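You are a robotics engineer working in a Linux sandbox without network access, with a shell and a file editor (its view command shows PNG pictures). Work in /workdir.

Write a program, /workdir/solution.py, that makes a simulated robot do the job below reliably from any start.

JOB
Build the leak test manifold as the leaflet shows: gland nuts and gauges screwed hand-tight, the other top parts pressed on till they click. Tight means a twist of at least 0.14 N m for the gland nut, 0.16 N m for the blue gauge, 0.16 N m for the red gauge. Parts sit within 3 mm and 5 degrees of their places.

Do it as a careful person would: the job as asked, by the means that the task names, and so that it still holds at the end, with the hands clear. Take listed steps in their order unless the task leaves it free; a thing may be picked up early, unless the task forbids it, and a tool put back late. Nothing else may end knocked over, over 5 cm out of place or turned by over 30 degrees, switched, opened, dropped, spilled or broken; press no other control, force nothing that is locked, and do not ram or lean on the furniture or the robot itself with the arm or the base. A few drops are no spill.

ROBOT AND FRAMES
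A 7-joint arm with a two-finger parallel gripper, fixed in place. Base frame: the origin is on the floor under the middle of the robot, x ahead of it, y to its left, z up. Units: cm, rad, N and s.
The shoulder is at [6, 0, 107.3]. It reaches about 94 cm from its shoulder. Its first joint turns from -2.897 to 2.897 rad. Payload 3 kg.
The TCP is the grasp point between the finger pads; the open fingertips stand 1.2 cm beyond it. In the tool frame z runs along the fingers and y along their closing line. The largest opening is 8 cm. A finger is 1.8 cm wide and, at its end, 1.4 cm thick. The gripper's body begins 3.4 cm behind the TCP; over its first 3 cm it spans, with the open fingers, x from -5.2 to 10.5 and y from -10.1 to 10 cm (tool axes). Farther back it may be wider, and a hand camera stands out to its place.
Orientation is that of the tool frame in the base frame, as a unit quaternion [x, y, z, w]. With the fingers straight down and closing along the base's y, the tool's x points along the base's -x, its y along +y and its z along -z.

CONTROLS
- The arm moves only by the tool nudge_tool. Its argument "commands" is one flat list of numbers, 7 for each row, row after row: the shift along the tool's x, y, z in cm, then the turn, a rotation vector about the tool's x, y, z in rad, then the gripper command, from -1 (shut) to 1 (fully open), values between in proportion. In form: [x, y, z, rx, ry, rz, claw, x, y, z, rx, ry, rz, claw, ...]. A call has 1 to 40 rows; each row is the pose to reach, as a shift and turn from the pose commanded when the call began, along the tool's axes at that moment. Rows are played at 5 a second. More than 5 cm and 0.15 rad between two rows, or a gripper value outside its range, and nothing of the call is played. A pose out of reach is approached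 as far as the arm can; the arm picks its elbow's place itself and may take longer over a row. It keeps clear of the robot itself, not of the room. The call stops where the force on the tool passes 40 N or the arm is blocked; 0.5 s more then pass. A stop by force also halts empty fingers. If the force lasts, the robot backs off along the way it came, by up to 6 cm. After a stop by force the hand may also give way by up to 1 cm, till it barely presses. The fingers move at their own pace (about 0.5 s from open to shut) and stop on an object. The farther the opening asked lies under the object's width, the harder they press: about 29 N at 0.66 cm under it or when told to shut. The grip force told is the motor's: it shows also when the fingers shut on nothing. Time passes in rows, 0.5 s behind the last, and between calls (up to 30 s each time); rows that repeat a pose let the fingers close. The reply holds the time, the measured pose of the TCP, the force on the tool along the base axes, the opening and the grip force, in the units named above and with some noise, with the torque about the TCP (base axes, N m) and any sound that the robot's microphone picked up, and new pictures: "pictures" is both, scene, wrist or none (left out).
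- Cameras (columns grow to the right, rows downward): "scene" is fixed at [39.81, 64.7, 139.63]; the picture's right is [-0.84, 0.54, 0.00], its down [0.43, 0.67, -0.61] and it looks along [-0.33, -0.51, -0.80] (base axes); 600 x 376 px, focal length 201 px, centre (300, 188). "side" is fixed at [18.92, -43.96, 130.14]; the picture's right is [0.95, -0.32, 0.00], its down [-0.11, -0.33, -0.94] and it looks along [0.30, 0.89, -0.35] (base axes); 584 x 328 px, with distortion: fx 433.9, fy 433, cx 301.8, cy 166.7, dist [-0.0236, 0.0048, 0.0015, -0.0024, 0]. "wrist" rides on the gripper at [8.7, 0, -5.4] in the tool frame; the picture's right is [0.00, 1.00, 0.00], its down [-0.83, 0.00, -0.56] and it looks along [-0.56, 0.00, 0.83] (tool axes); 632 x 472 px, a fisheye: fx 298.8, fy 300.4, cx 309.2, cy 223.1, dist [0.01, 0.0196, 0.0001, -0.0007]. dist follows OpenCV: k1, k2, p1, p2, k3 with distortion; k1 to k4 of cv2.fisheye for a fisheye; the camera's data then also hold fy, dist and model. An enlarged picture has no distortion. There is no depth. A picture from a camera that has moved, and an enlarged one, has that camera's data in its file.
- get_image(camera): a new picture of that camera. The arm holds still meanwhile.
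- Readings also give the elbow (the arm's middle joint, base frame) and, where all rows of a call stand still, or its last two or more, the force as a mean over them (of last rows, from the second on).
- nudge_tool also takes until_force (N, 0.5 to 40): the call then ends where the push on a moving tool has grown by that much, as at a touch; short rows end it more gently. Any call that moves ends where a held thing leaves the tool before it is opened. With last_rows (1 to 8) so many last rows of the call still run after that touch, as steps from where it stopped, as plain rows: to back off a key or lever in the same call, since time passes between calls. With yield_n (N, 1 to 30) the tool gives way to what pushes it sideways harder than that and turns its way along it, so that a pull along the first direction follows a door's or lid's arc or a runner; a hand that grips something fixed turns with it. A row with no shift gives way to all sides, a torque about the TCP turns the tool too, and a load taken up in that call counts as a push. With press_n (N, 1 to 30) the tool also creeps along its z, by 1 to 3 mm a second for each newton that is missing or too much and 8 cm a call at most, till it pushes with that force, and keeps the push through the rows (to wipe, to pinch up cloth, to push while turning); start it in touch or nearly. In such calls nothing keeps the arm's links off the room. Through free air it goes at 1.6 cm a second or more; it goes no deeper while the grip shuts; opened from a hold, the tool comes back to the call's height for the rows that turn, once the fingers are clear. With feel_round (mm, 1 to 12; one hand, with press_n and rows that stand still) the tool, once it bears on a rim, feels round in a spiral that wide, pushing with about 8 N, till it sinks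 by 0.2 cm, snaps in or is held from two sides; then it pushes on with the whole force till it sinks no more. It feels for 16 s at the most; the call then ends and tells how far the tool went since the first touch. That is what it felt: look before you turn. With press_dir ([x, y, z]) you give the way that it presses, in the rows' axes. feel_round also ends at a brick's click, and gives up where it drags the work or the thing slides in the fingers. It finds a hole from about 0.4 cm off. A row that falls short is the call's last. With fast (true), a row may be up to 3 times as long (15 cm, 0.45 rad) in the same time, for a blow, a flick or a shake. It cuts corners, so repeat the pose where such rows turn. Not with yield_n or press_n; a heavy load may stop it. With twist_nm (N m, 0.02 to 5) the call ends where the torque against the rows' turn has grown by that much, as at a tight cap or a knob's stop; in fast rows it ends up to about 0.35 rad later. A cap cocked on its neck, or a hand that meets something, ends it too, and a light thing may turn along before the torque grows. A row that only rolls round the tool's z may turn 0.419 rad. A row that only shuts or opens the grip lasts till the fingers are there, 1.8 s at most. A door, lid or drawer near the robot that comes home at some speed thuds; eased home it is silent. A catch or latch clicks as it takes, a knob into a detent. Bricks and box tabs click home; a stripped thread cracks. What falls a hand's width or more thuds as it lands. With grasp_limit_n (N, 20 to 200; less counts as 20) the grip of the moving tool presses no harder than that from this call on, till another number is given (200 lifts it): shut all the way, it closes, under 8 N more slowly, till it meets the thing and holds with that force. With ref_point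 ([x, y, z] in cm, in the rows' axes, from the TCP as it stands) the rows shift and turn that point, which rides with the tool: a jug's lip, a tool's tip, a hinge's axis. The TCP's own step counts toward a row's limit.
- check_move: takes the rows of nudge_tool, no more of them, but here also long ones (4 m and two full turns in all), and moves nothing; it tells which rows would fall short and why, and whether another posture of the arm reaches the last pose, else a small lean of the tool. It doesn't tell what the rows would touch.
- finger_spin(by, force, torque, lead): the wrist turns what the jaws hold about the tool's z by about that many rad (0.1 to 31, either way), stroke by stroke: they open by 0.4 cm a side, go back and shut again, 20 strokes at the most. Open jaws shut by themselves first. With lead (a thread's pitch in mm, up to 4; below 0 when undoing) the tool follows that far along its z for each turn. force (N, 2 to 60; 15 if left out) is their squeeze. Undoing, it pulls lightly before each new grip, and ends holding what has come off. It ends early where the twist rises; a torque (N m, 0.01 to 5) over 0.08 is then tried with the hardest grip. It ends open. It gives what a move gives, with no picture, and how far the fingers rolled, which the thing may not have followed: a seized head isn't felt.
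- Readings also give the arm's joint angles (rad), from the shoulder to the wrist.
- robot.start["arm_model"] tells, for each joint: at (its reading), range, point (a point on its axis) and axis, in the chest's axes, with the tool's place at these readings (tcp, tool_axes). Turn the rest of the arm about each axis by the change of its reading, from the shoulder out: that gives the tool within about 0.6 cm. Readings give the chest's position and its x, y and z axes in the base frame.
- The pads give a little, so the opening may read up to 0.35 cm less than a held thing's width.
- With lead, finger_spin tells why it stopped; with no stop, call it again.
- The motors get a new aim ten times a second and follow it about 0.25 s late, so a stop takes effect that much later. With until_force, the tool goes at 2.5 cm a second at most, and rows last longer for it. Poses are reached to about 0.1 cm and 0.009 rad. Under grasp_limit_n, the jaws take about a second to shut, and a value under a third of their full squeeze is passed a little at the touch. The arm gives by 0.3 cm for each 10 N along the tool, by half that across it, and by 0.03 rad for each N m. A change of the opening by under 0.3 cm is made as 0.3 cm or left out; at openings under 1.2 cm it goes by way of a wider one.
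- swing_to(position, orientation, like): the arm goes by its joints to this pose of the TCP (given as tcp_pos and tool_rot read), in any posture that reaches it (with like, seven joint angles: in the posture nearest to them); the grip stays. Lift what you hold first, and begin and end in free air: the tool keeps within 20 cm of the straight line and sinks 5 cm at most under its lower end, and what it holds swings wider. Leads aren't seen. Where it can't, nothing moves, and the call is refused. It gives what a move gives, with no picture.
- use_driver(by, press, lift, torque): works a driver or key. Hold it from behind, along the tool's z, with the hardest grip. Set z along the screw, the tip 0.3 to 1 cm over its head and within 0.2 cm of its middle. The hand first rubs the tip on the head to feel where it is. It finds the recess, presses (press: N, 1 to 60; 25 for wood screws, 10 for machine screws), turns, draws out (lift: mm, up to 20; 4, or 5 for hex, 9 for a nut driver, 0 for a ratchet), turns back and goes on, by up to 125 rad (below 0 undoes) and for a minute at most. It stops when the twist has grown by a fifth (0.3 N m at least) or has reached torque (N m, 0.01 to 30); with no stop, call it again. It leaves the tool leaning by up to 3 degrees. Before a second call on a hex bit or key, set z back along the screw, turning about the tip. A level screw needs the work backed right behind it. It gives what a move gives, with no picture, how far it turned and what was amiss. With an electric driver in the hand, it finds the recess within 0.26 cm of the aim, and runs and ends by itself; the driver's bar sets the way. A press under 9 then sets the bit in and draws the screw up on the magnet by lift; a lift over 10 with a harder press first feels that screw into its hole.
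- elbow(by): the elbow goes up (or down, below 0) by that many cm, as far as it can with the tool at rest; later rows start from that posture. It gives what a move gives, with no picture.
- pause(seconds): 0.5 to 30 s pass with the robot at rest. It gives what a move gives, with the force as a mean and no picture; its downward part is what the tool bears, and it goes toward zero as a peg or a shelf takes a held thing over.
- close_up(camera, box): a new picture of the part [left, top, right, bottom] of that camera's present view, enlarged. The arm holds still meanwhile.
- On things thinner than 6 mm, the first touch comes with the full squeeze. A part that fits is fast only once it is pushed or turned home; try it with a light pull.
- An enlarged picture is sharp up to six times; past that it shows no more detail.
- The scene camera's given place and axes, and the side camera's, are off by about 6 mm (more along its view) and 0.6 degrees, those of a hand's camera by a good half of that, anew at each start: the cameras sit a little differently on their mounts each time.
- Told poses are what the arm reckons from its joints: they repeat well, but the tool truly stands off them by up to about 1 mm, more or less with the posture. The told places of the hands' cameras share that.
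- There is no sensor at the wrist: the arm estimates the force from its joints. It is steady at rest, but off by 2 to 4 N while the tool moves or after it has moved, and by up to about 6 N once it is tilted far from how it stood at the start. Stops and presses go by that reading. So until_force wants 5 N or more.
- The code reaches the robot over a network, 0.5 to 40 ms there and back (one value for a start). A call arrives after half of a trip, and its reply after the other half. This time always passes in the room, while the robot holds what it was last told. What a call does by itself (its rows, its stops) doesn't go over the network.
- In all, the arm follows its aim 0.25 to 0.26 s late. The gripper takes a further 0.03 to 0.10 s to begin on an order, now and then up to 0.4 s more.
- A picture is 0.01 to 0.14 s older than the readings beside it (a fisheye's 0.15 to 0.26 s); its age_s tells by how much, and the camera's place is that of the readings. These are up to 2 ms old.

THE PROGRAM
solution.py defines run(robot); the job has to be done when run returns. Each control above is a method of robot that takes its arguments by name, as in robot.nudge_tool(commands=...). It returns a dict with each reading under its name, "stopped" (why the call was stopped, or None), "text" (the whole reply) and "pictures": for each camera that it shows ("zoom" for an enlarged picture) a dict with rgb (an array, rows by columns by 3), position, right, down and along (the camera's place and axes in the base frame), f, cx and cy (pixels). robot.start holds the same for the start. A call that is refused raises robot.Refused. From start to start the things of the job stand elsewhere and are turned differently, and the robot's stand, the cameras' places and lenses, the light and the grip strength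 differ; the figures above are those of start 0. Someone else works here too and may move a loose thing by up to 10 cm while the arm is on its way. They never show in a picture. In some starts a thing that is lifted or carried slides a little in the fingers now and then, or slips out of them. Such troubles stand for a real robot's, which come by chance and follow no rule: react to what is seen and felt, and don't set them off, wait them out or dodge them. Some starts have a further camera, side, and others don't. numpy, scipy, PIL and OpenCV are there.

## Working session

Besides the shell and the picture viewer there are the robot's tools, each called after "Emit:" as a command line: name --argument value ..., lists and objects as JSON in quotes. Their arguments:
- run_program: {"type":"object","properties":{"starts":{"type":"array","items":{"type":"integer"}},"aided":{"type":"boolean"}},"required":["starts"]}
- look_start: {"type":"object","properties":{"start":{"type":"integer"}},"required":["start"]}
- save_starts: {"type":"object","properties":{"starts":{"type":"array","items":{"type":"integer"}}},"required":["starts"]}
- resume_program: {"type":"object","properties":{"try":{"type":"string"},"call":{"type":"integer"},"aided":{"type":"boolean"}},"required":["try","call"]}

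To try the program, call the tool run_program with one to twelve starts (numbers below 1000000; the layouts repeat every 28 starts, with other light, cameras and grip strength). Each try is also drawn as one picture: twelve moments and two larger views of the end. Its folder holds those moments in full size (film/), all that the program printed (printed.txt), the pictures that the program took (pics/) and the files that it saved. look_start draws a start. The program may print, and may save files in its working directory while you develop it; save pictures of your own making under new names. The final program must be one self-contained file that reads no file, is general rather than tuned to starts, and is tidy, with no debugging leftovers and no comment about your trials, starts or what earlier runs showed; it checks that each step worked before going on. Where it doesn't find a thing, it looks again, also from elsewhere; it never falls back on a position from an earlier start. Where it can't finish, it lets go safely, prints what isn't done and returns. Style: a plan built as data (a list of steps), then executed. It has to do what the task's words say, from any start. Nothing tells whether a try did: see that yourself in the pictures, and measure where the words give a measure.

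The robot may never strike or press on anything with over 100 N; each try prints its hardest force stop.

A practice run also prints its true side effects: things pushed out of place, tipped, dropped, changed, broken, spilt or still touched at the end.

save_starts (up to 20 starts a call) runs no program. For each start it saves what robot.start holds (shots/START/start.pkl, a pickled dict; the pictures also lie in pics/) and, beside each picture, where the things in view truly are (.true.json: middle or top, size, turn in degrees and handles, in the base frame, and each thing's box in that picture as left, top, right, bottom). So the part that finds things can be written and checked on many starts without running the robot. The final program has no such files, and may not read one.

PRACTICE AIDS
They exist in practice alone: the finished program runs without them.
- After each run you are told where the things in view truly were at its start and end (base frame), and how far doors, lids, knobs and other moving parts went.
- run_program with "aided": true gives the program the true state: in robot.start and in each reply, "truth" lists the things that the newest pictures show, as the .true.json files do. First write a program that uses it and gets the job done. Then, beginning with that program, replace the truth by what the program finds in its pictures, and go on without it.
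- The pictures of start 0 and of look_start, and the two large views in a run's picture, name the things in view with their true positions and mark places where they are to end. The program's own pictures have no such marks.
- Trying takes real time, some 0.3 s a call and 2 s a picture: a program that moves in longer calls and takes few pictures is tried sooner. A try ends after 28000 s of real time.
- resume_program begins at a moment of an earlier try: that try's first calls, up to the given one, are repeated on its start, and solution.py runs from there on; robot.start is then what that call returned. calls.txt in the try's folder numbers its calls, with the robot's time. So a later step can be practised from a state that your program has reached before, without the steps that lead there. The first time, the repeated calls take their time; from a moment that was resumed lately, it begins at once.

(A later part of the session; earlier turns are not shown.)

Emit:
run_program --starts '[0]' --aided true

```text
start 0: the program ran to its end; ended at 923 s after 397 calls; force stops 0; side effects: none; picture: runs/020_start0/film.png
truly, at the start (base frame, cm): valve seat middle [39.3, 29.7, 84.8], turned -33.0 degrees; valve spindle middle [41.4, 23.0, 85.9], turned -52.0 degrees; valve seat middle [42.2, 40.1, 84.8], turned 101.0 degrees; valve spindle middle [43.2, 30.3, 85.9], turned -176.0 degrees; valve seat middle [38.9, 35.5, 84.8], turned -112.0 degrees; valve spindle middle [41.0, 51.4, 85.9], turned 91.0 degrees; gauze strainer middle [46.7, 46.5, 85.3], turned 13.0 degrees; gland nut middle [47.8, 29.8, 84.9], turned -47.0 degrees; gland nut middle [47.0, 55.0, 84.9], turned -91.0 degrees; gland nut middle [46.2, 22.5, 84.9], turned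 -120.0 degrees; sight ring middle [47.3, 62.5, 84.9], turned -175.0 degrees; safety vent middle [61.3, 19.2, 84.9], turned 47.0 degrees; blue gauge middle [40.0, 14.7, 86.4], turned 130.0 degrees; red gauge middle [59.8, 7.2, 86.4], turned -16.0 degrees; blue coupler middle [65.4, 58.5, 85.4], turned -47.0 degrees; red coupler middle [67.7, 42.2, 85.6], turned 48.0 degrees
truly, at the end (base frame, cm): valve seat middle [56.7, 28.0, 87.4], turned -37.0 degrees; valve spindle middle [56.7, 37.0, 89.7], turned -51.0 degrees; valve seat middle [56.7, 46.0, 87.4], turned 102.0 degrees; valve spindle middle [56.7, 28.0, 89.7], turned -173.0 degrees; valve seat middle [56.7, 37.0, 87.4], turned -111.0 degrees; valve spindle middle [56.7, 46.0, 89.7], turned 91.0 degrees; gauze strainer middle [62.3, 37.0, 87.9], turned 11.0 degrees; gland nut middle [56.7, 28.0, 89.3], turned -61.0 degrees; gland nut middle [56.7, 37.0, 89.3], turned -90.0 degrees; gland nut middle [56.7, 46.0, 89.3], turned -118.0 degrees; sight ring middle [47.3, 62.5, 84.9], turned -175.0 degrees; safety vent middle [56.7, 32.5, 89.6], turned -14.0 degrees; blue gauge middle [40.0, 14.7, 86.4], turned 130.0 degrees; red gauge middle [59.8, 7.2, 86.4], turned -16.0 degrees; blue coupler middle [65.4, 58.5, 85.4], turned -47.0 degrees; red coupler middle [67.7, 42.2, 85.6], turned 48.0 degrees
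safety vent: the arm fell short
safety vent: no safety vent to be seen
safety vent: no safety vent to be seen
safety vent: no safety vent to be seen
safety vent: no safety vent to be seen
safety vent: no safety vent to be seen
not done: safety vent
```

```bash
cd /workdir && cat runs/020_start0/log.txt | cut -c1-260 | tail -80
```

```text
     #236 nudge {'until_force': 10.0} [42.61, 43.83, 88.25] F [-4.4, 0.6, 0.7] w 1.33  
     #240 nudge {'until_force': 7.0} [42.6, 43.8, 87.65] F [-2.7, 0.5, 1.9] w 1.33 stopped in row 7: the force on the tool changed by as much as was asked; the commanded pos 
  inspect safety vent (array([ -6.1, -16.5]), np.float64(86.06), 'tilt 0 q0.88') moved [ 0.02 -0.    0.01] err (array([-0.07, -0.08,  0.06]), 0)
  pick pitch 0 lean 0 cost 0.1 w 1.60 held [0.  0.  1.1]  [42.83 43.02 87.16]
     #246 nudge {'until_force': 10.0} [42.79, 43.01, 87.18] F [-1.2, -1.6, 1.7] w 2.85  
     #249 nudge {'grasp_limit_n': 40} [42.85, 43.04, 87.17] F [-0.6, -0.2, 1.5] w 1.4  
  insert
     #254 nudge {'until_force': 10.0} [56.62, 32.53, 91.93] F [0.6, -0.4, -0.6] w 1.4  
     #258 nudge {'until_force': 7.0} [56.7, 32.54, 90.78] F [-0.8, -2.4, 5.5] w 1.4  
  press
     #265 nudge {'until_force': 7.0} [56.68, 32.51, 92.64] F [-1.4, -1.3, 1.0] w 0.0 stopped in row 8: the force on the tool changed by as much as was asked; the commanded pos 
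     #266 nudge {'press_n': 30} [56.68, 32.5, 92.51] F [-6.6, -7.0, 28.4] w 0.0  {'heard': 'snap'}
  recover
  scan
  scan
  scan
  scan
  scan
  scan
  scan
  scan
  scan
  scan
  scan
  scan
  recover
  scan
  scan
  scan
  scan
  scan
  scan
  scan
  scan
  scan
  scan
  scan
  scan
  recover
  scan
  scan
  scan
     #325 elbow {'by': 10} [40.47, 15.05, 111.79] F [-1.7, -2.2, -0.1] w 0.0  {'out of reach, approached as far as the arm can': 'row 1'}
  scan
  scan
  scan
  scan
  scan
  scan
  scan
  scan
  scan
  recover
  scan
  scan
  scan
  scan
  scan
  scan
  scan
  scan
  scan
  scan
  scan
  scan
  recover
  scan
  scan
  scan
  scan
  scan
  scan
  scan
  scan
  scan
  scan
  scan
  scan
  recover
end real 762
```

```bash
cd /workdir && wc -l dev/p*.py && cat dev/p0_geometry.py dev/p1_arm.py
```

```text
  143 dev/p0_geometry.py
  144 dev/p1_arm.py
   56 dev/p2_find.py
   73 dev/p3_room.py
  158 dev/p4_fit.py
  155 dev/p5_parts.py
  157 dev/p6_see.py
   93 dev/p7_bench.py
  227 dev/p8_plan.py
  276 dev/p9_job.py
 1482 total
from collections import namedtuple
from functools import cached_property, lru_cache
from itertools import product

import cv2
import numpy as np
from scipy import ndimage
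from scipy.optimize import least_squares
from scipy.spatial import ConvexHull
from scipy.spatial.transform import Rotation

UP = np.array([0.0, 0.0, 1.0])
LEVEL = np.eye(3)[:2]
BENCH = 84.0
MAT = BENCH + 0.2
PLATE = MAT + 4.4
TIP = 1.15


def unit(v):
    v = np.asarray(v, float)
    return v / np.maximum(np.linalg.norm(v, axis=-1, keepdims=True), 1e-9)


def dot(a, b):
    return np.sum(a * b, axis=-1)


def turn(vector):
    """Rotation matrix of a rotation vector."""
    return Rotation.from_rotvec(vector).as_matrix()


def heading(angle):
    return np.array([np.cos(angle), np.sin(angle), 0.0])


def wrap(angle, period=2 * np.pi):
    return (angle + period / 2) % period - period / 2


def angle_between(a, b):
    return np.arccos(np.clip(dot(unit(a), unit(b)), -1.0, 1.0))


def swing(a, b):
    """The shortest rotation vector that takes direction a to direction b."""
    return unit(np.cross(a, b)) * angle_between(a, b)


def axes_along(axis):
    """Axes of which the third is this one and the second is level."""
    side = unit(np.cross(UP, axis) + [0.0, 1e-6, 0.0])
    return np.stack([np.cross(side, axis), side, axis], -1)


def turn_size(a, b):
    """The angle between two orientations."""
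    return np.arccos(np.clip((np.sum(a * b, axis=(-1, -2)) - 1) / 2, -1.0, 1.0))


def hand_down(yaw, lean=0.0):
    """Tool axes with the camera looking toward yaw; lean > 0 lifts the camera's side."""
    c, s = np.cos(yaw), np.sin(yaw)
    return np.array([[-c, -s, 0.0], [-s, c, 0.0], [0.0, 0.0, -1.0]]) @ turn([0.0, lean, 0.0])


class View:
    """A picture with its camera; mount corrects the told place of the hand's camera."""

    def __init__(self, picture, mount=None):
        self.picture = picture
        self.rgb = picture["rgb"]
        self.set_mount(np.zeros(6) if mount is None else mount)

    def set_mount(self, mount):
        told = np.array([self.picture[k] for k in ("right", "down", "along")], float).T
        self.mount = mount
        self.origin = np.asarray(self.picture["position"], float) + told @ mount[:3]
        self.axes = told @ turn(mount[3:])

    @cached_property
    def shade(self):
        return cv2.GaussianBlur(self.rgb.astype(np.float32) + 12, (0, 0), 0.8)

    def pixel(self, point):
        """The size of a pixel at this point."""
        return max((point - self.origin) @ self.axes[:, 2], 1.0) / self.picture["f"]

    def shrunk(self, factor):
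        size = np.maximum(np.round(np.array(self.rgb.shape[1::-1]) * min(factor, 1.0)), 2).astype(int)
        kx, ky = size / self.rgb.shape[1::-1]
        pic = self.picture
        return View(dict(pic, rgb=cv2.resize(self.rgb, tuple(size), interpolation=cv2.INTER_AREA),
                         f=pic["f"] * kx, fy=pic.get("fy", pic["f"]) * ky,
                         cx=(pic["cx"] + 0.5) * kx - 0.5, cy=(pic["cy"] + 0.5) * ky - 0.5), self.mount)

    def slide(self, point, pixel, ways):
        """The point moved along two ways till it is seen at this pixel."""
        for _ in range(4):
            seen = self.project(point + np.vstack([np.zeros(3), 0.01 * ways]))
            point = point + np.linalg.lstsq((seen[1:] - seen[0]).T / 0.01, pixel - seen[0], rcond=None)[0] @ ways
        return point

    def project(self, points):
        pic = self.picture
        q = (np.asarray(points, float) - self.origin) @ self.axes
        depth = np.maximum(q[..., 2], 1e-3)
        x, y = q[..., 0] / depth, q[..., 1] / depth
        r2 = x * x + y * y
        if pic.get("model") == "fisheye":
            r = np.sqrt(r2) + 1e-9
            t = np.arctan(r)
            scale = t * np.polyval([*pic["dist"][::-1], 1.0], t * t) / r
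            x, y = x * scale, y * scale
        elif "dist" in pic:
            k1, k2, p1, p2, k3 = pic["dist"]
            scale = np.polyval([k3, k2, k1, 1.0], np.minimum(r2, 2.0))
            x, y = (x * scale + 2 * p1 * x * y + p2 * (r2 + 2 * x * x),
                    y * scale + p1 * (r2 + 2 * y * y) + 2 * p2 * x * y)
        return np.stack([x * pic["f"] + pic["cx"], y * pic.get("fy", pic["f"]) + pic["cy"]], -1)

    def sees(self, points, margin=1.0):
        pixels = self.project(points)
        size = np.array(self.rgb.shape[1::-1])
        ahead = unit(points - self.origin) @ self.axes[:, 2] > 0.35
        return ahead & np.all((pixels > margin) & (pixels < size - 1 - margin), axis=-1)


class Frame:
    """A place and a turn about the vertical."""

    def __init__(self, place, yaw):
        self.place, self.yaw, self.axes = np.array(place, float), yaw, turn(yaw * UP)

    def at(self, points):
        return self.place + np.asarray(points, float) @ self.axes.T

    def local(self, points):
        return (points - self.place) @ self.axes

    def moved(self, change):
        return Frame(self.place + [change[0], change[1], 0.0], self.yaw + change[2])


class Arm:
    """The robot's moves, given as poses of the TCP in the base frame."""

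    def __init__(self, robot):
        self.robot = robot
        self.state = robot.start
        self.opening, self.clicks = 8.0, 0
        self.mount = np.zeros(6)
        model = robot.start["arm_model"]
        points, axes = np.array(model["point"]), np.array(model["axis"])
        tool = np.array(model["tool_axes"]).T
        self.shoulder = points[0] + robot.start["chest position"]
        self.upper = np.linalg.norm(points[3] - points[1])
        self.fore = np.linalg.norm(points[4] - points[3])
        self.fore_skew = angle_between(points[4] - points[3], axes[4])
        wrist = (points[5] - model["tcp"]) @ tool
        self.hand_length, self.wrist_offset = -wrist[2], np.hypot(wrist[0], wrist[1])
        self.roll_zero = wrap(model["at"][6] - np.arctan2(-wrist[1], wrist[0]))
        self.ranges = np.array(model["range"])
        self.lens = robot.start["pictures"]["wrist"]
        camera = View(self.lens)
        self.camera_at = (camera.origin - self.position) @ tool
        self.camera_axes = tool.T @ camera.axes

    @property
    def position(self):
        return np.array(self.state["tcp_pos"], float)

    @property
    def axes(self):
        return Rotation.from_quat(self.state["tool_rot"]).as_matrix()

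    def posture(self, position, axes):
        """Elbow-up posture for poses: elbow, wrist, stretch left, the wrist's bend, its forward part and its roll."""
        z = axes[..., 2]
        toward = unit((position - self.shoulder) * [1, 1, 0])
        fore_axis = unit(toward - UP)
        for _ in range(5):
            # A wrist that is nearly straight stays untwisted, as the elbow takes over the sideways lean.
            straight = 1.2 * np.clip(1 - angle_between(fore_axis, z) / 0.9, 0, 1)[..., None]
            lead = fore_axis + straight * np.cross(z, np.cross(UP, toward))
            back = -unit(lead - dot(lead, z)[..., None] * z)
            wrist = position - self.hand_length * z + self.wrist_offset * back
            span = np.linalg.norm(wrist - self.shoulder, axis=-1)
            out = unit(wrist - self.shoulder)
            over = unit(UP - out[..., 2:] * out)
            cosine = (span ** 2 + self.fore ** 2 - self.upper ** 2) / (2 * span * self.fore)
            dip = np.arccos(np.clip(cosine, -1.0, 1.0))[..., None]
            elbow = wrist - self.fore * (np.cos(dip) * out - np.sin(dip) * over)
            fore_axis = np.cos(dip + self.fore_skew) * out - np.sin(dip + self.fore_skew) * over
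        roll = self.roll_zero + np.arctan2(-dot(back, axes[..., 1]), dot(back, axes[..., 0]))
        middle, side = self.ranges[6].mean(), np.cross(out, over)
        forward, sideways = dot(z, np.cross(fore_axis, side)), dot(z, side)
        return dict(elbow=elbow, wrist=wrist, stretch=self.upper + self.fore - span, span=span,
                    bend=angle_between(fore_axis, z), forward=forward + 0.3 * np.abs(sideways),
                    roll=middle + wrap(roll - middle))

    def strain(self, positions, axes):
        """How near poses are to the arm's limits: 0 at ease, infinite beyond them."""
        pose, (low, high) = self.posture(positions, axes), self.ranges[6]
        room = np.stack([(pose["stretch"] - 1.0) / 4, (pose["span"] - 21) / 8, (pose["forward"] + 0.2) / 0.6,
                         (2.25 - pose["bend"]) / 0.3, (pose["roll"] - low + 0.3) / 0.8,
                         (high + 0.3 - pose["roll"]) / 0.8], -1)
        return np.where(room.min(-1) < 0, np.inf, (np.clip(1 - room, 0, 1) ** 2).sum(-1))

    def path(self, start, goal, step):
        """Poses from start to goal; far goals are reached round the shoulder, with the wrist's roll in its range."""
        (p0, r0), (p1, r1) = start, goal
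        lean = swing(r0[:, 2], r1[:, 2])
        rest = (turn(lean) @ r0).T @ r1
        spin = np.arctan2(rest[1, 0], rest[0, 0])
        a, b = p0 - self.shoulder, p1 - self.shoulder
        sweep = wrap(np.arctan2(b[1], b[0]) - np.arctan2(a[1], a[0]))
        roll, reading = self.posture(p0, r0)["roll"], self.state["joint angles"][6]
        if abs(wrap(roll - reading)) < 0.8:
            roll = reading + wrap(roll - reading)
        if turn_size(r0, r1) > 0.3 or abs(sweep) > 0.3:
            spin += 2 * np.pi * np.round((self.posture(p1, r1)["roll"] - roll - sweep - spin) / (2 * np.pi))
        length = max(np.linalg.norm(b - a), abs(sweep) * max(np.hypot(*a[:2]), np.hypot(*b[:2])))
        count = int(np.ceil(max(length / step, np.hypot(np.linalg.norm(lean), spin) / 0.105, 1)))
        poses = []
        for t in np.arange(1, count + 1) / count:
            p = p0 + t * (p1 - p0)
            if abs(sweep) > 0.3:
                radius = (1 - t) * np.hypot(*a[:2]) + t * np.hypot(*b[:2])
                p[:2] = (self.shoulder + radius * heading(np.arctan2(a[1], a[0]) + t * sweep))[:2]
            poses.append((p, turn(t * lean) @ r0 @ turn([0.0, 0.0, t * spin])))
        return poses

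    def note(self, reply):
        self.state = reply
        self.clicks += "snap" in str(reply.get("heard"))
        return reply["stopped"]

    def play(self, poses, **options):
        """Goes through these poses; tells why it stopped, if it did."""
        p0, r0 = self.position, self.axes
        rows = [[*((p - p0) @ r0), *Rotation.from_matrix(r0.T @ r).as_rotvec(), self.opening / 4 - 1] for p, r in poses]
        return self.note(self.robot.nudge_tool(commands=np.ravel(rows).tolist(), **options))

    def stay(self, rows, **options):
        return self.play([(self.position, self.axes)] * rows, **options)

    def move(self, position, axes=None, step=3.5, **options):
        poses = self.path((self.position, self.axes), (position, self.axes if axes is None else axes), step)
        poses.append(poses[-1])
        for first in range(0, len(poses), 28):
            if self.play(poses[first:first + 28], **options):
                return self.state["stopped"]
            p, r = poses[first:first + 28][-1]
            if np.linalg.norm(self.position - p) > 1.2 or turn_size(self.axes, r) > 0.04:
                return "the arm fell short"
        return None

    def settle(self, position, axes):
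        """Takes out what is left of the way to a pose."""
        for _ in range(3):
            if np.linalg.norm(self.position - position) > 0.04 or turn_size(self.axes, axes) > 0.01:
                self.move(position, axes, 1.0)

    def set_jaws(self, opening):
        self.opening = opening
        self.stay(3)

    def camera(self):
        """The hand's camera where it is told to be now, without a picture."""
        axes = self.axes @ self.camera_axes
        return View(dict(self.lens, position=self.position + self.axes @ self.camera_at,
                         right=axes[:, 0], down=axes[:, 1], along=axes[:, 2]), self.mount)

    def look(self):
        return View(self.robot.get_image(camera="wrist")["pictures"]["wrist"], self.mount)

    def zoom(self, points, margin=6.0):
        """An enlarged picture that holds these points."""
        lens = self.camera()
        pixels = lens.project(points).reshape(-1, 2)
        size = np.array(self.lens["rgb"].shape[1::-1])
        half = np.clip(np.ptp(pixels, axis=0).max() / 2 + margin, size[0] / 12, size[1] / 2 - 1)
        middle = np.clip((pixels.min(0) + pixels.max(0)) / 2, half, size - half)
        box = [int(round(v)) for v in (*(middle - half), *(middle + half))]
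        return View(dict(self.robot.close_up(camera="wrist", box=box)["pictures"]["zoom"], lens=lens.picture), self.mount)
```

```bash
cd /workdir && cat dev/p9_job.py dev/dbg.py dev/build.sh
```

```text
# Heights are those of the part's foot over the plate: where it meets the port's mouth, where the fingers
# let it go, and where it ends.
Step = namedtuple("Step", "kind port mouth entry home fixing")
PLAN = (
    [Step(SEAT, port, 0.75, 0.35, -1.8, "drop") for port in VALVES]
    + [Step(SPINDLE, port, 0.75, -0.6, -0.6, "stand") for port in VALVES]
    + [Step(NUT, port, 2.8, 0.5, 0.0, "screw") for port in VALVES]
    + [Step(STRAINER, STRAINER_PORT, 0.5, -0.4, -1.8, "drop"),
       Step(VENT, VENT_PORT, 0.0, -0.8, -0.9, "click"),
       Step(RING, STRAINER_PORT, 0.5, 0.1, 0.0, "click")]
    + [Step(kind, port, 0.0, -0.5, -0.9, "screw") for kind, port in zip(GAUGES, GAUGE_PORTS)]
    + [Step(kind, port, 1.5, 0.1, 0.0, "click") for kind, port in zip(COUPLERS, NIPPLES)]
    + [Step(kind, port, 2.8, 1.5, 1.4, "click") for kind, port in zip(HANDWHEELS, VALVES)])
STATIONS = (0.0, 22.0, -22.0)
TOUCH = 7.0


class Setback(Exception):
    """Something went another way than planned."""


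class Job:
    """Carries out the plan."""

    def __init__(self, robot):
        self.robot, self.arm = robot, Arm(robot)
        self.bench = self.planner = self.held = None
        self.width = 0.0

    # Moving

    def holding(self):
        return self.held is not None and self.arm.state["width"] > 0.3

    def check(self, stopped):
        if self.held is not None and not self.holding():
            raise Setback(f"the {self.held.kind.name} slipped out")
        if stopped:
            raise Setback(stopped)

    def travel(self, position, axes):
        """Goes up, across and down to a pose, if need be by way of a place over the mat."""
        arm, planner = self.arm, self.planner
        load = fingers(arm.opening if self.held is None else self.width)
        if self.held is not None:
            load = np.vstack([load] + [solid.skin() for solid in self.held.solids])
        here, goal = (arm.position, arm.axes), (position, axes)
        legs = planner.route(here, goal, load)
        for hub in [] if legs else planner.hubs():
            first, second = planner.route(here, hub, load), planner.route(hub, goal, load)
            if first and second:
                legs = first + second
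                break
        if not legs:
            raise Setback("no free way for the arm")
        for p, r in legs:
            if np.linalg.norm(p - arm.position) > 0.3 or turn_size(r, arm.axes) > 0.02:
                self.check(arm.move(p, r))
        if arm.state["elbow"][2] < arm.posture(position, axes)["elbow"][2] - 4.0:
            self.check(arm.note(self.robot.elbow(by=10)))

    def come_over(self, position, axes, height, gap=0.5):
        """Travels to this height over a pose and comes down to a small gap over it."""
        self.travel(position + height * UP, axes)
        self.check(self.arm.move(position + gap * UP, axes, 0.5, until_force=TOUCH + 3))
        self.arm.settle(position + gap * UP, axes)

    def lower(self, position, axes):
        """Comes down gently to a pose; tells whether it touched something first."""
        touched = self.arm.move(position, axes, 0.15, until_force=TOUCH)
        self.check(None)
        return bool(touched)

    def let_go(self):
        self.held = None
        self.arm.set_jaws(min(self.arm.state["width"] + PLAY, 8.0))

    def rise(self, height):
        self.check(self.arm.move(self.arm.position + height * UP, step=2.0))

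    # Seeing

    def face(self, points, distances, slant, **options):
        pose = self.planner.vantage(points, distances, slant, **options)
        if pose is None:
            raise Setback("no place to look from")
        self.travel(*pose)

    def get_bearings(self):
        """Finds the manifold and the fixed things, calibrates the hand's camera and looks over the parts."""
        arm = self.arm
        _, place, yaw = spot_manifold([View(picture) for picture in self.robot.start["pictures"].values()],
                                      arm.shoulder, 95, 1.0)
        yaw += np.pi * (heading(yaw + np.pi / 2) @ (arm.shoulder - place) > 0)
        self.bench = Bench(Frame([*place[:2], PLATE], yaw))
        self.planner = Planner(arm, self.bench)
        overviews, tiles, details = [], [], []
        for u in STATIONS:
            self.face(self.bench.area(u, -5, 14, 20), (40, 37, 44), 0.0)
            overviews.append(arm.look())
            tiles += [arm.zoom(self.bench.area(u, v, 14, 12)) for v in (-13, 5)]
        frame = max((match_manifold(overviews[0], Frame(self.bench.manifold.place, yaw + flip), 4.0)
                     for flip in (0.0, np.pi)), key=lambda match: match[0])[1]
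        self.bench.manifold = frame = Frame([*frame.place[:2], PLATE], frame.yaw)
        plate = frame.at(rectangle(14, 6))
        for k in range(4):
            self.face(plate, (24, 28), 0.2, yaws=frame.yaw + k * np.pi / 2 + np.linspace(-0.5, 0.5, 5))
            details.append(arm.zoom(plate, 10))
        arm.mount, frame = calibrate(details + overviews[:1], frame)
        for view in overviews + tiles:
            view.set_mount(arm.mount)
        self.bench.furnish(frame, overviews)
        for view in tiles:
            self.bench.update(view, self.wanted())

    def wanted(self):
        """The kinds of part that are still loose."""
        return [kind for kind in KINDS
                if sum(step.kind is kind for step in PLAN) > sum(part.kind is kind for part in self.bench.fitted)]

    def scan(self, centre, half=13.0, slant=0.0):
        area = [*centre[:2], MAT] + rectangle(half, half) @ self.bench.manifold.axes.T
        self.face(area, (36, 32, 42), slant)
        self.bench.update(self.arm.zoom(area), self.wanted())

    def inspect(self, guess, shun=()):
        """A close look round a part; gives the part of its kind that is found there."""
        area = guess.centre + rectangle(4.5, 4.5)
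        self.face(area, (17, 21, 26, 33, 41), 0.4, but=guess, shun=shun)
        found = [part for part in self.bench.update(self.arm.zoom(area), self.wanted())
                 if part.kind is guess.kind and part.quality > 0.2]
        return min(found, key=lambda part: np.linalg.norm(part.centre - guess.centre), default=None)

    def find(self, kind):
        """A loose part of this kind, as a close look has just shown it."""
        bench = self.bench
        searches = [(bench.at(u, v), slant) for slant in (0.0, 0.35) for u in STATIONS for v in (-13, 5)]
        for _ in range(len(searches) + 6):
            guesses = [part for part in bench.loose if part.kind is kind]
            if guesses:
                guess = max(guesses, key=lambda part: min(part.quality, 0.35) - 0.02 * part.tilt)
                part = self.inspect(guess)
                if part:
                    return part
                bench.loose = [other for other in bench.loose if other is not guess]
                self.scan(guess.centre)
            elif searches:
                centre, slant = searches.pop(0)
                self.scan(centre, slant=slant)
        raise Setback(f"no {kind.name} to be seen")

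    def check_hold(self):
        """Looks how the held part sits in the fingers."""
        arm = self.arm
        part = self.held.carried(arm.position, arm.axes)
        view = arm.zoom(np.vstack([solid.skin(0.6) for solid in part.solids]), 0)

    # Handling

    def goal(self, step, height):
        return Part(step.kind, self.bench.at(*step.port[:2], PLATE + height + step.kind.height / 2), np.eye(3))

    def pick(self, part, move):
        arm, grip = self.arm, move.grip
        arm.opening = grip.opening
        self.come_over(move.position, move.axes, part.kind.size + 2.0, 0.0)
        arm.opening = 0.0
        arm.stay(3, grasp_limit_n=40)
        self.width = arm.state["width"]
        if abs(self.width - grip.width + 0.15) > 0.4:
            self.let_go()
            raise Setback(f"the fingers missed the {part.kind.name}")
        self.bench.loose.remove(part)
        self.held = grip.held.moved((move.position - arm.position) @ arm.axes * [1, 0, 1])
        self.rise(2.0)

    def pose_for(self, goals):
        pose = self.planner.placing(self.held, goals, self.width + PLAY, self.bench.things(), self.arm.axes, 0.3)
        if pose is None:
            raise Setback(f"no way to put the {self.held.kind.name} down")
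        return pose[1:]

    def set_down(self, goals):
        self.travel(*(pose + lift for pose, lift in zip(self.pose_for(goals), (2.0 * UP, 0.0))))
        self.check_hold()
        position, axes = self.pose_for(goals)
        self.come_over(position, axes, 2.0, 0.6)
        self.lower(position - 0.15 * UP, axes)
        part = self.held.carried(self.arm.position, self.arm.axes)
        part.quality = 0.5
        self.let_go()
        self.rise(part.kind.size + 2.0)
        self.bench.loose.append(part)

    def insert(self, step):
        arm, goal, above = self.arm, self.goal(step, step.entry), step.mouth - step.entry
        position, axes = self.pose_for([goal])
        self.travel(position + (above + 1.5) * UP, axes)
        self.check_hold()
        position, axes = self.pose_for([goal])
        self.come_over(position, axes, above + 1.5, above + 0.4)
        for _ in range(4):
            self.lower(np.r_[arm.position[:2], position[2] - (0.0 if step.fixing == "drop" else 0.3)], axes)
            if arm.position[2] < position[2] + 0.2:
                break
            arm.stay(3, press_n=8, feel_round=3.5)
            self.check(None)
        else:
            raise Setback(f"the {step.kind.name} doesn't go in")
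        self.let_go()

    def screw(self, step):
        arm, part = self.arm, self.goal(step, step.entry)
        top = part.centre + UP * step.kind.height / 2
        arm.settle(top + (TIP - 0.8) * UP, hand_down(np.arctan2(*-arm.axes[1::-1, 0])))
        for _ in range(5):
            stopped = arm.note(self.robot.finger_spin(by=25, lead=1.5, torque=0.25))
            if stopped:
                break
        arm.opening = arm.state["width"]

    def press(self, step):
        arm, part = self.arm, self.goal(step, step.entry)
        self.rise(3.5)
        arm.set_jaws(0.0)
        position, axes = part.centre + UP * (step.kind.height / 2 + TIP), arm.axes
        arm.settle(position + 0.8 * UP, axes)
        self.lower(position - 0.4 * UP, axes)
        arm.stay(12, press_n=30)

    def carry_out(self, step):
        planner = self.planner
        self.arm.clicks = 0
        for _ in range(8):
            try:
                part = self.find(step.kind)
                move = planner.fitting(part, self.goal(step, step.entry))
                if move is None:
                    move = planner.regrasping(part)
                    if move is None:
                        raise Setback(f"no way to take the {step.kind.name}")
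                    self.pick(part, move)
                    self.set_down(move.goals)
                    continue
                self.pick(part, move)
                self.insert(step)
                if step.fixing == "screw":
                    self.screw(step)
                if step.fixing == "click":
                    self.press(step)
                self.rise(step.kind.height + 1.0)
                self.bench.fitted.append(self.goal(step, step.home))
                return True
            except Setback as setback:
                print(f"{step.kind.name}: {setback}")
                self.recover()
        return False

    def recover(self):
        if self.holding():
            self.arm.move(self.arm.position + 4 * UP)
            self.set_down(self.planner.standing(self.held.kind, self.planner.free_spots(self.held.carried(self.arm.position, self.arm.axes))))
        self.held = None
        self.arm.move(self.arm.position + 4 * UP)


def run(robot):
    job = Job(robot)
    job.get_bearings()
    for step in PLAN:
        if not job.carry_out(step):
            print("not done:", step.kind.name)
            break
    job.rise(10.0)


import pickle, time, traceback
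LOG = open('log.txt', 'w'); T0 = time.time(); SHOTS = []; TRUTH = [None]; CALLS = [0]
np.set_printoptions(precision=2, suppress=True, linewidth=220)
def log(*a): print(*a, file=LOG, flush=True)
STD = {'stopped','text','clock','tcp_pos','tool_rot','ft_force','ft_torque','width','grip_force','joint angles','elbow','chest position','chest axes','pictures','truth',"joints allow a turn about the tool's z of",'mean force'}
class Spy:
    def __init__(self, robot): self.r = robot; self.start = robot.start; self.Refused = robot.Refused
    def __getattr__(self, name):
        def call(**k):
            s = getattr(self.r, name)(**k); CALLS[0] += 1
            if s.get('truth') is not None: TRUTH[0] = s['truth']
            if 'tcp_pos' in s and name != 'get_image':
                o = {x: v for x, v in k.items() if x != 'commands'}
                ex = {x: v for x, v in s.items() if x not in STD and 'stopped' not in x}
                if o or s['stopped'] or ex: log('     #%d' % CALLS[0], name[:5], o, s['tcp_pos'], 'F', s['ft_force'], 'w', s['width'], (s['stopped'] or '')[:90], ex or '')
            return s
        return call
def nearest(kind, centre):
    c = [t for t in TRUTH[0] or [] if t['name'] == kind.name]
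    return min(c, key=lambda t: np.linalg.norm(t['centre'] - centre), default=None)
def hook(cls, name, before=None, after=None):
    f = getattr(cls, name)
    def g(self, *a, **k):
        if before: before(self, *a, **k)
        try: r = f(self, *a, **k)
        except Setback as e: log('  !!', name, e); raise
        if after: after(self, r, *a, **k)
        return r
    setattr(cls, name, g)
def where(j, p): return j.bench.manifold.local(p.centre)[:2].round(1), round(p.centre[2], 2), 'tilt %d q%.2f' % (np.degrees(p.tilt), p.quality)
def a_inspect(j, r, guess, **k):
    t = r and nearest(r.kind, r.centre)
    log('  inspect', guess.kind.name, r and where(j, r), 'moved', r and (r.centre - guess.centre), 'err', t and (r.centre - t['centre'], t['tilt']))
def b_pick(j, part, m): log('  pick pitch %d lean %d cost %.1f w %.2f' % (np.degrees(m.grip.pitch), np.degrees(angle_between(m.axes[:, 2], -UP)), m.cost, m.grip.width), 'held', m.grip.held.centre, 'rough' * (m.grip.met is not m.grip.held), m.position)
def a_zoom(arm, v, *a, **k):
    SHOTS.append(dict(pic=v.picture, mount=arm.mount, truth=TRUTH[0], tcp=(arm.position, arm.axes), width=arm.state['width'], call=CALLS[0], by=[f.name for f in traceback.extract_stack()[-6:-2]]))
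    j = JOB[0]
    if j.held is not None: SHOTS[-1]['held'] = (j.held.kind.name, j.held.centre, j.held.axes)
    ok, b = cv2.imencode('.png', v.rgb); SHOTS[-1]['pic'] = dict(v.picture, rgb=b, lens=dict(v.picture['lens'], rgb=np.zeros((1, 1, 3), np.uint8)))
JOB = [None]
hook(Job, '__init__', after=lambda j, r, *a: JOB.__setitem__(0, j))
hook(Job, 'inspect', after=a_inspect); hook(Job, 'pick', b_pick); hook(Arm, 'zoom', after=a_zoom)
hook(Job, 'get_bearings', after=lambda j, r: log('bearings', j.arm.mount.round(3), j.bench.manifold.place, j.bench.manifold.yaw, len(j.bench.loose), [(p.kind.name, *where(j, p)) for p in j.bench.loose if p.quality < .3], 'shoulder', j.bench.manifold.local(j.arm.shoulder)))
hook(Job, 'carry_out', lambda j, s: log('== %s %s call %d clock %s real %d' % (s.kind.name, s.port[:2], CALLS[0], j.arm.state['clock'], time.time() - T0)))
for n in ('scan', 'set_down', 'insert', 'screw', 'press', 'recover'): hook(Job, n, lambda j, *a, n=n, **k: log('  ' + n))
hook(Job, 'travel')
_run = run
def run(robot):
    try: _run(Spy(robot))
    finally:
        log('end real %d' % (time.time() - T0)); b = JOB[0].bench
        pickle.dump(dict(shots=SHOTS, manifold=(b.manifold.place, b.manifold.yaw)), open('shots.pkl', 'wb'))
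#!/bin/bash
cd /workdir; cat dev/p[0-9]*.py > dev/lib.py; cat dev/lib.py "$@" > solution.py; python3 -m py_compile solution.py
```

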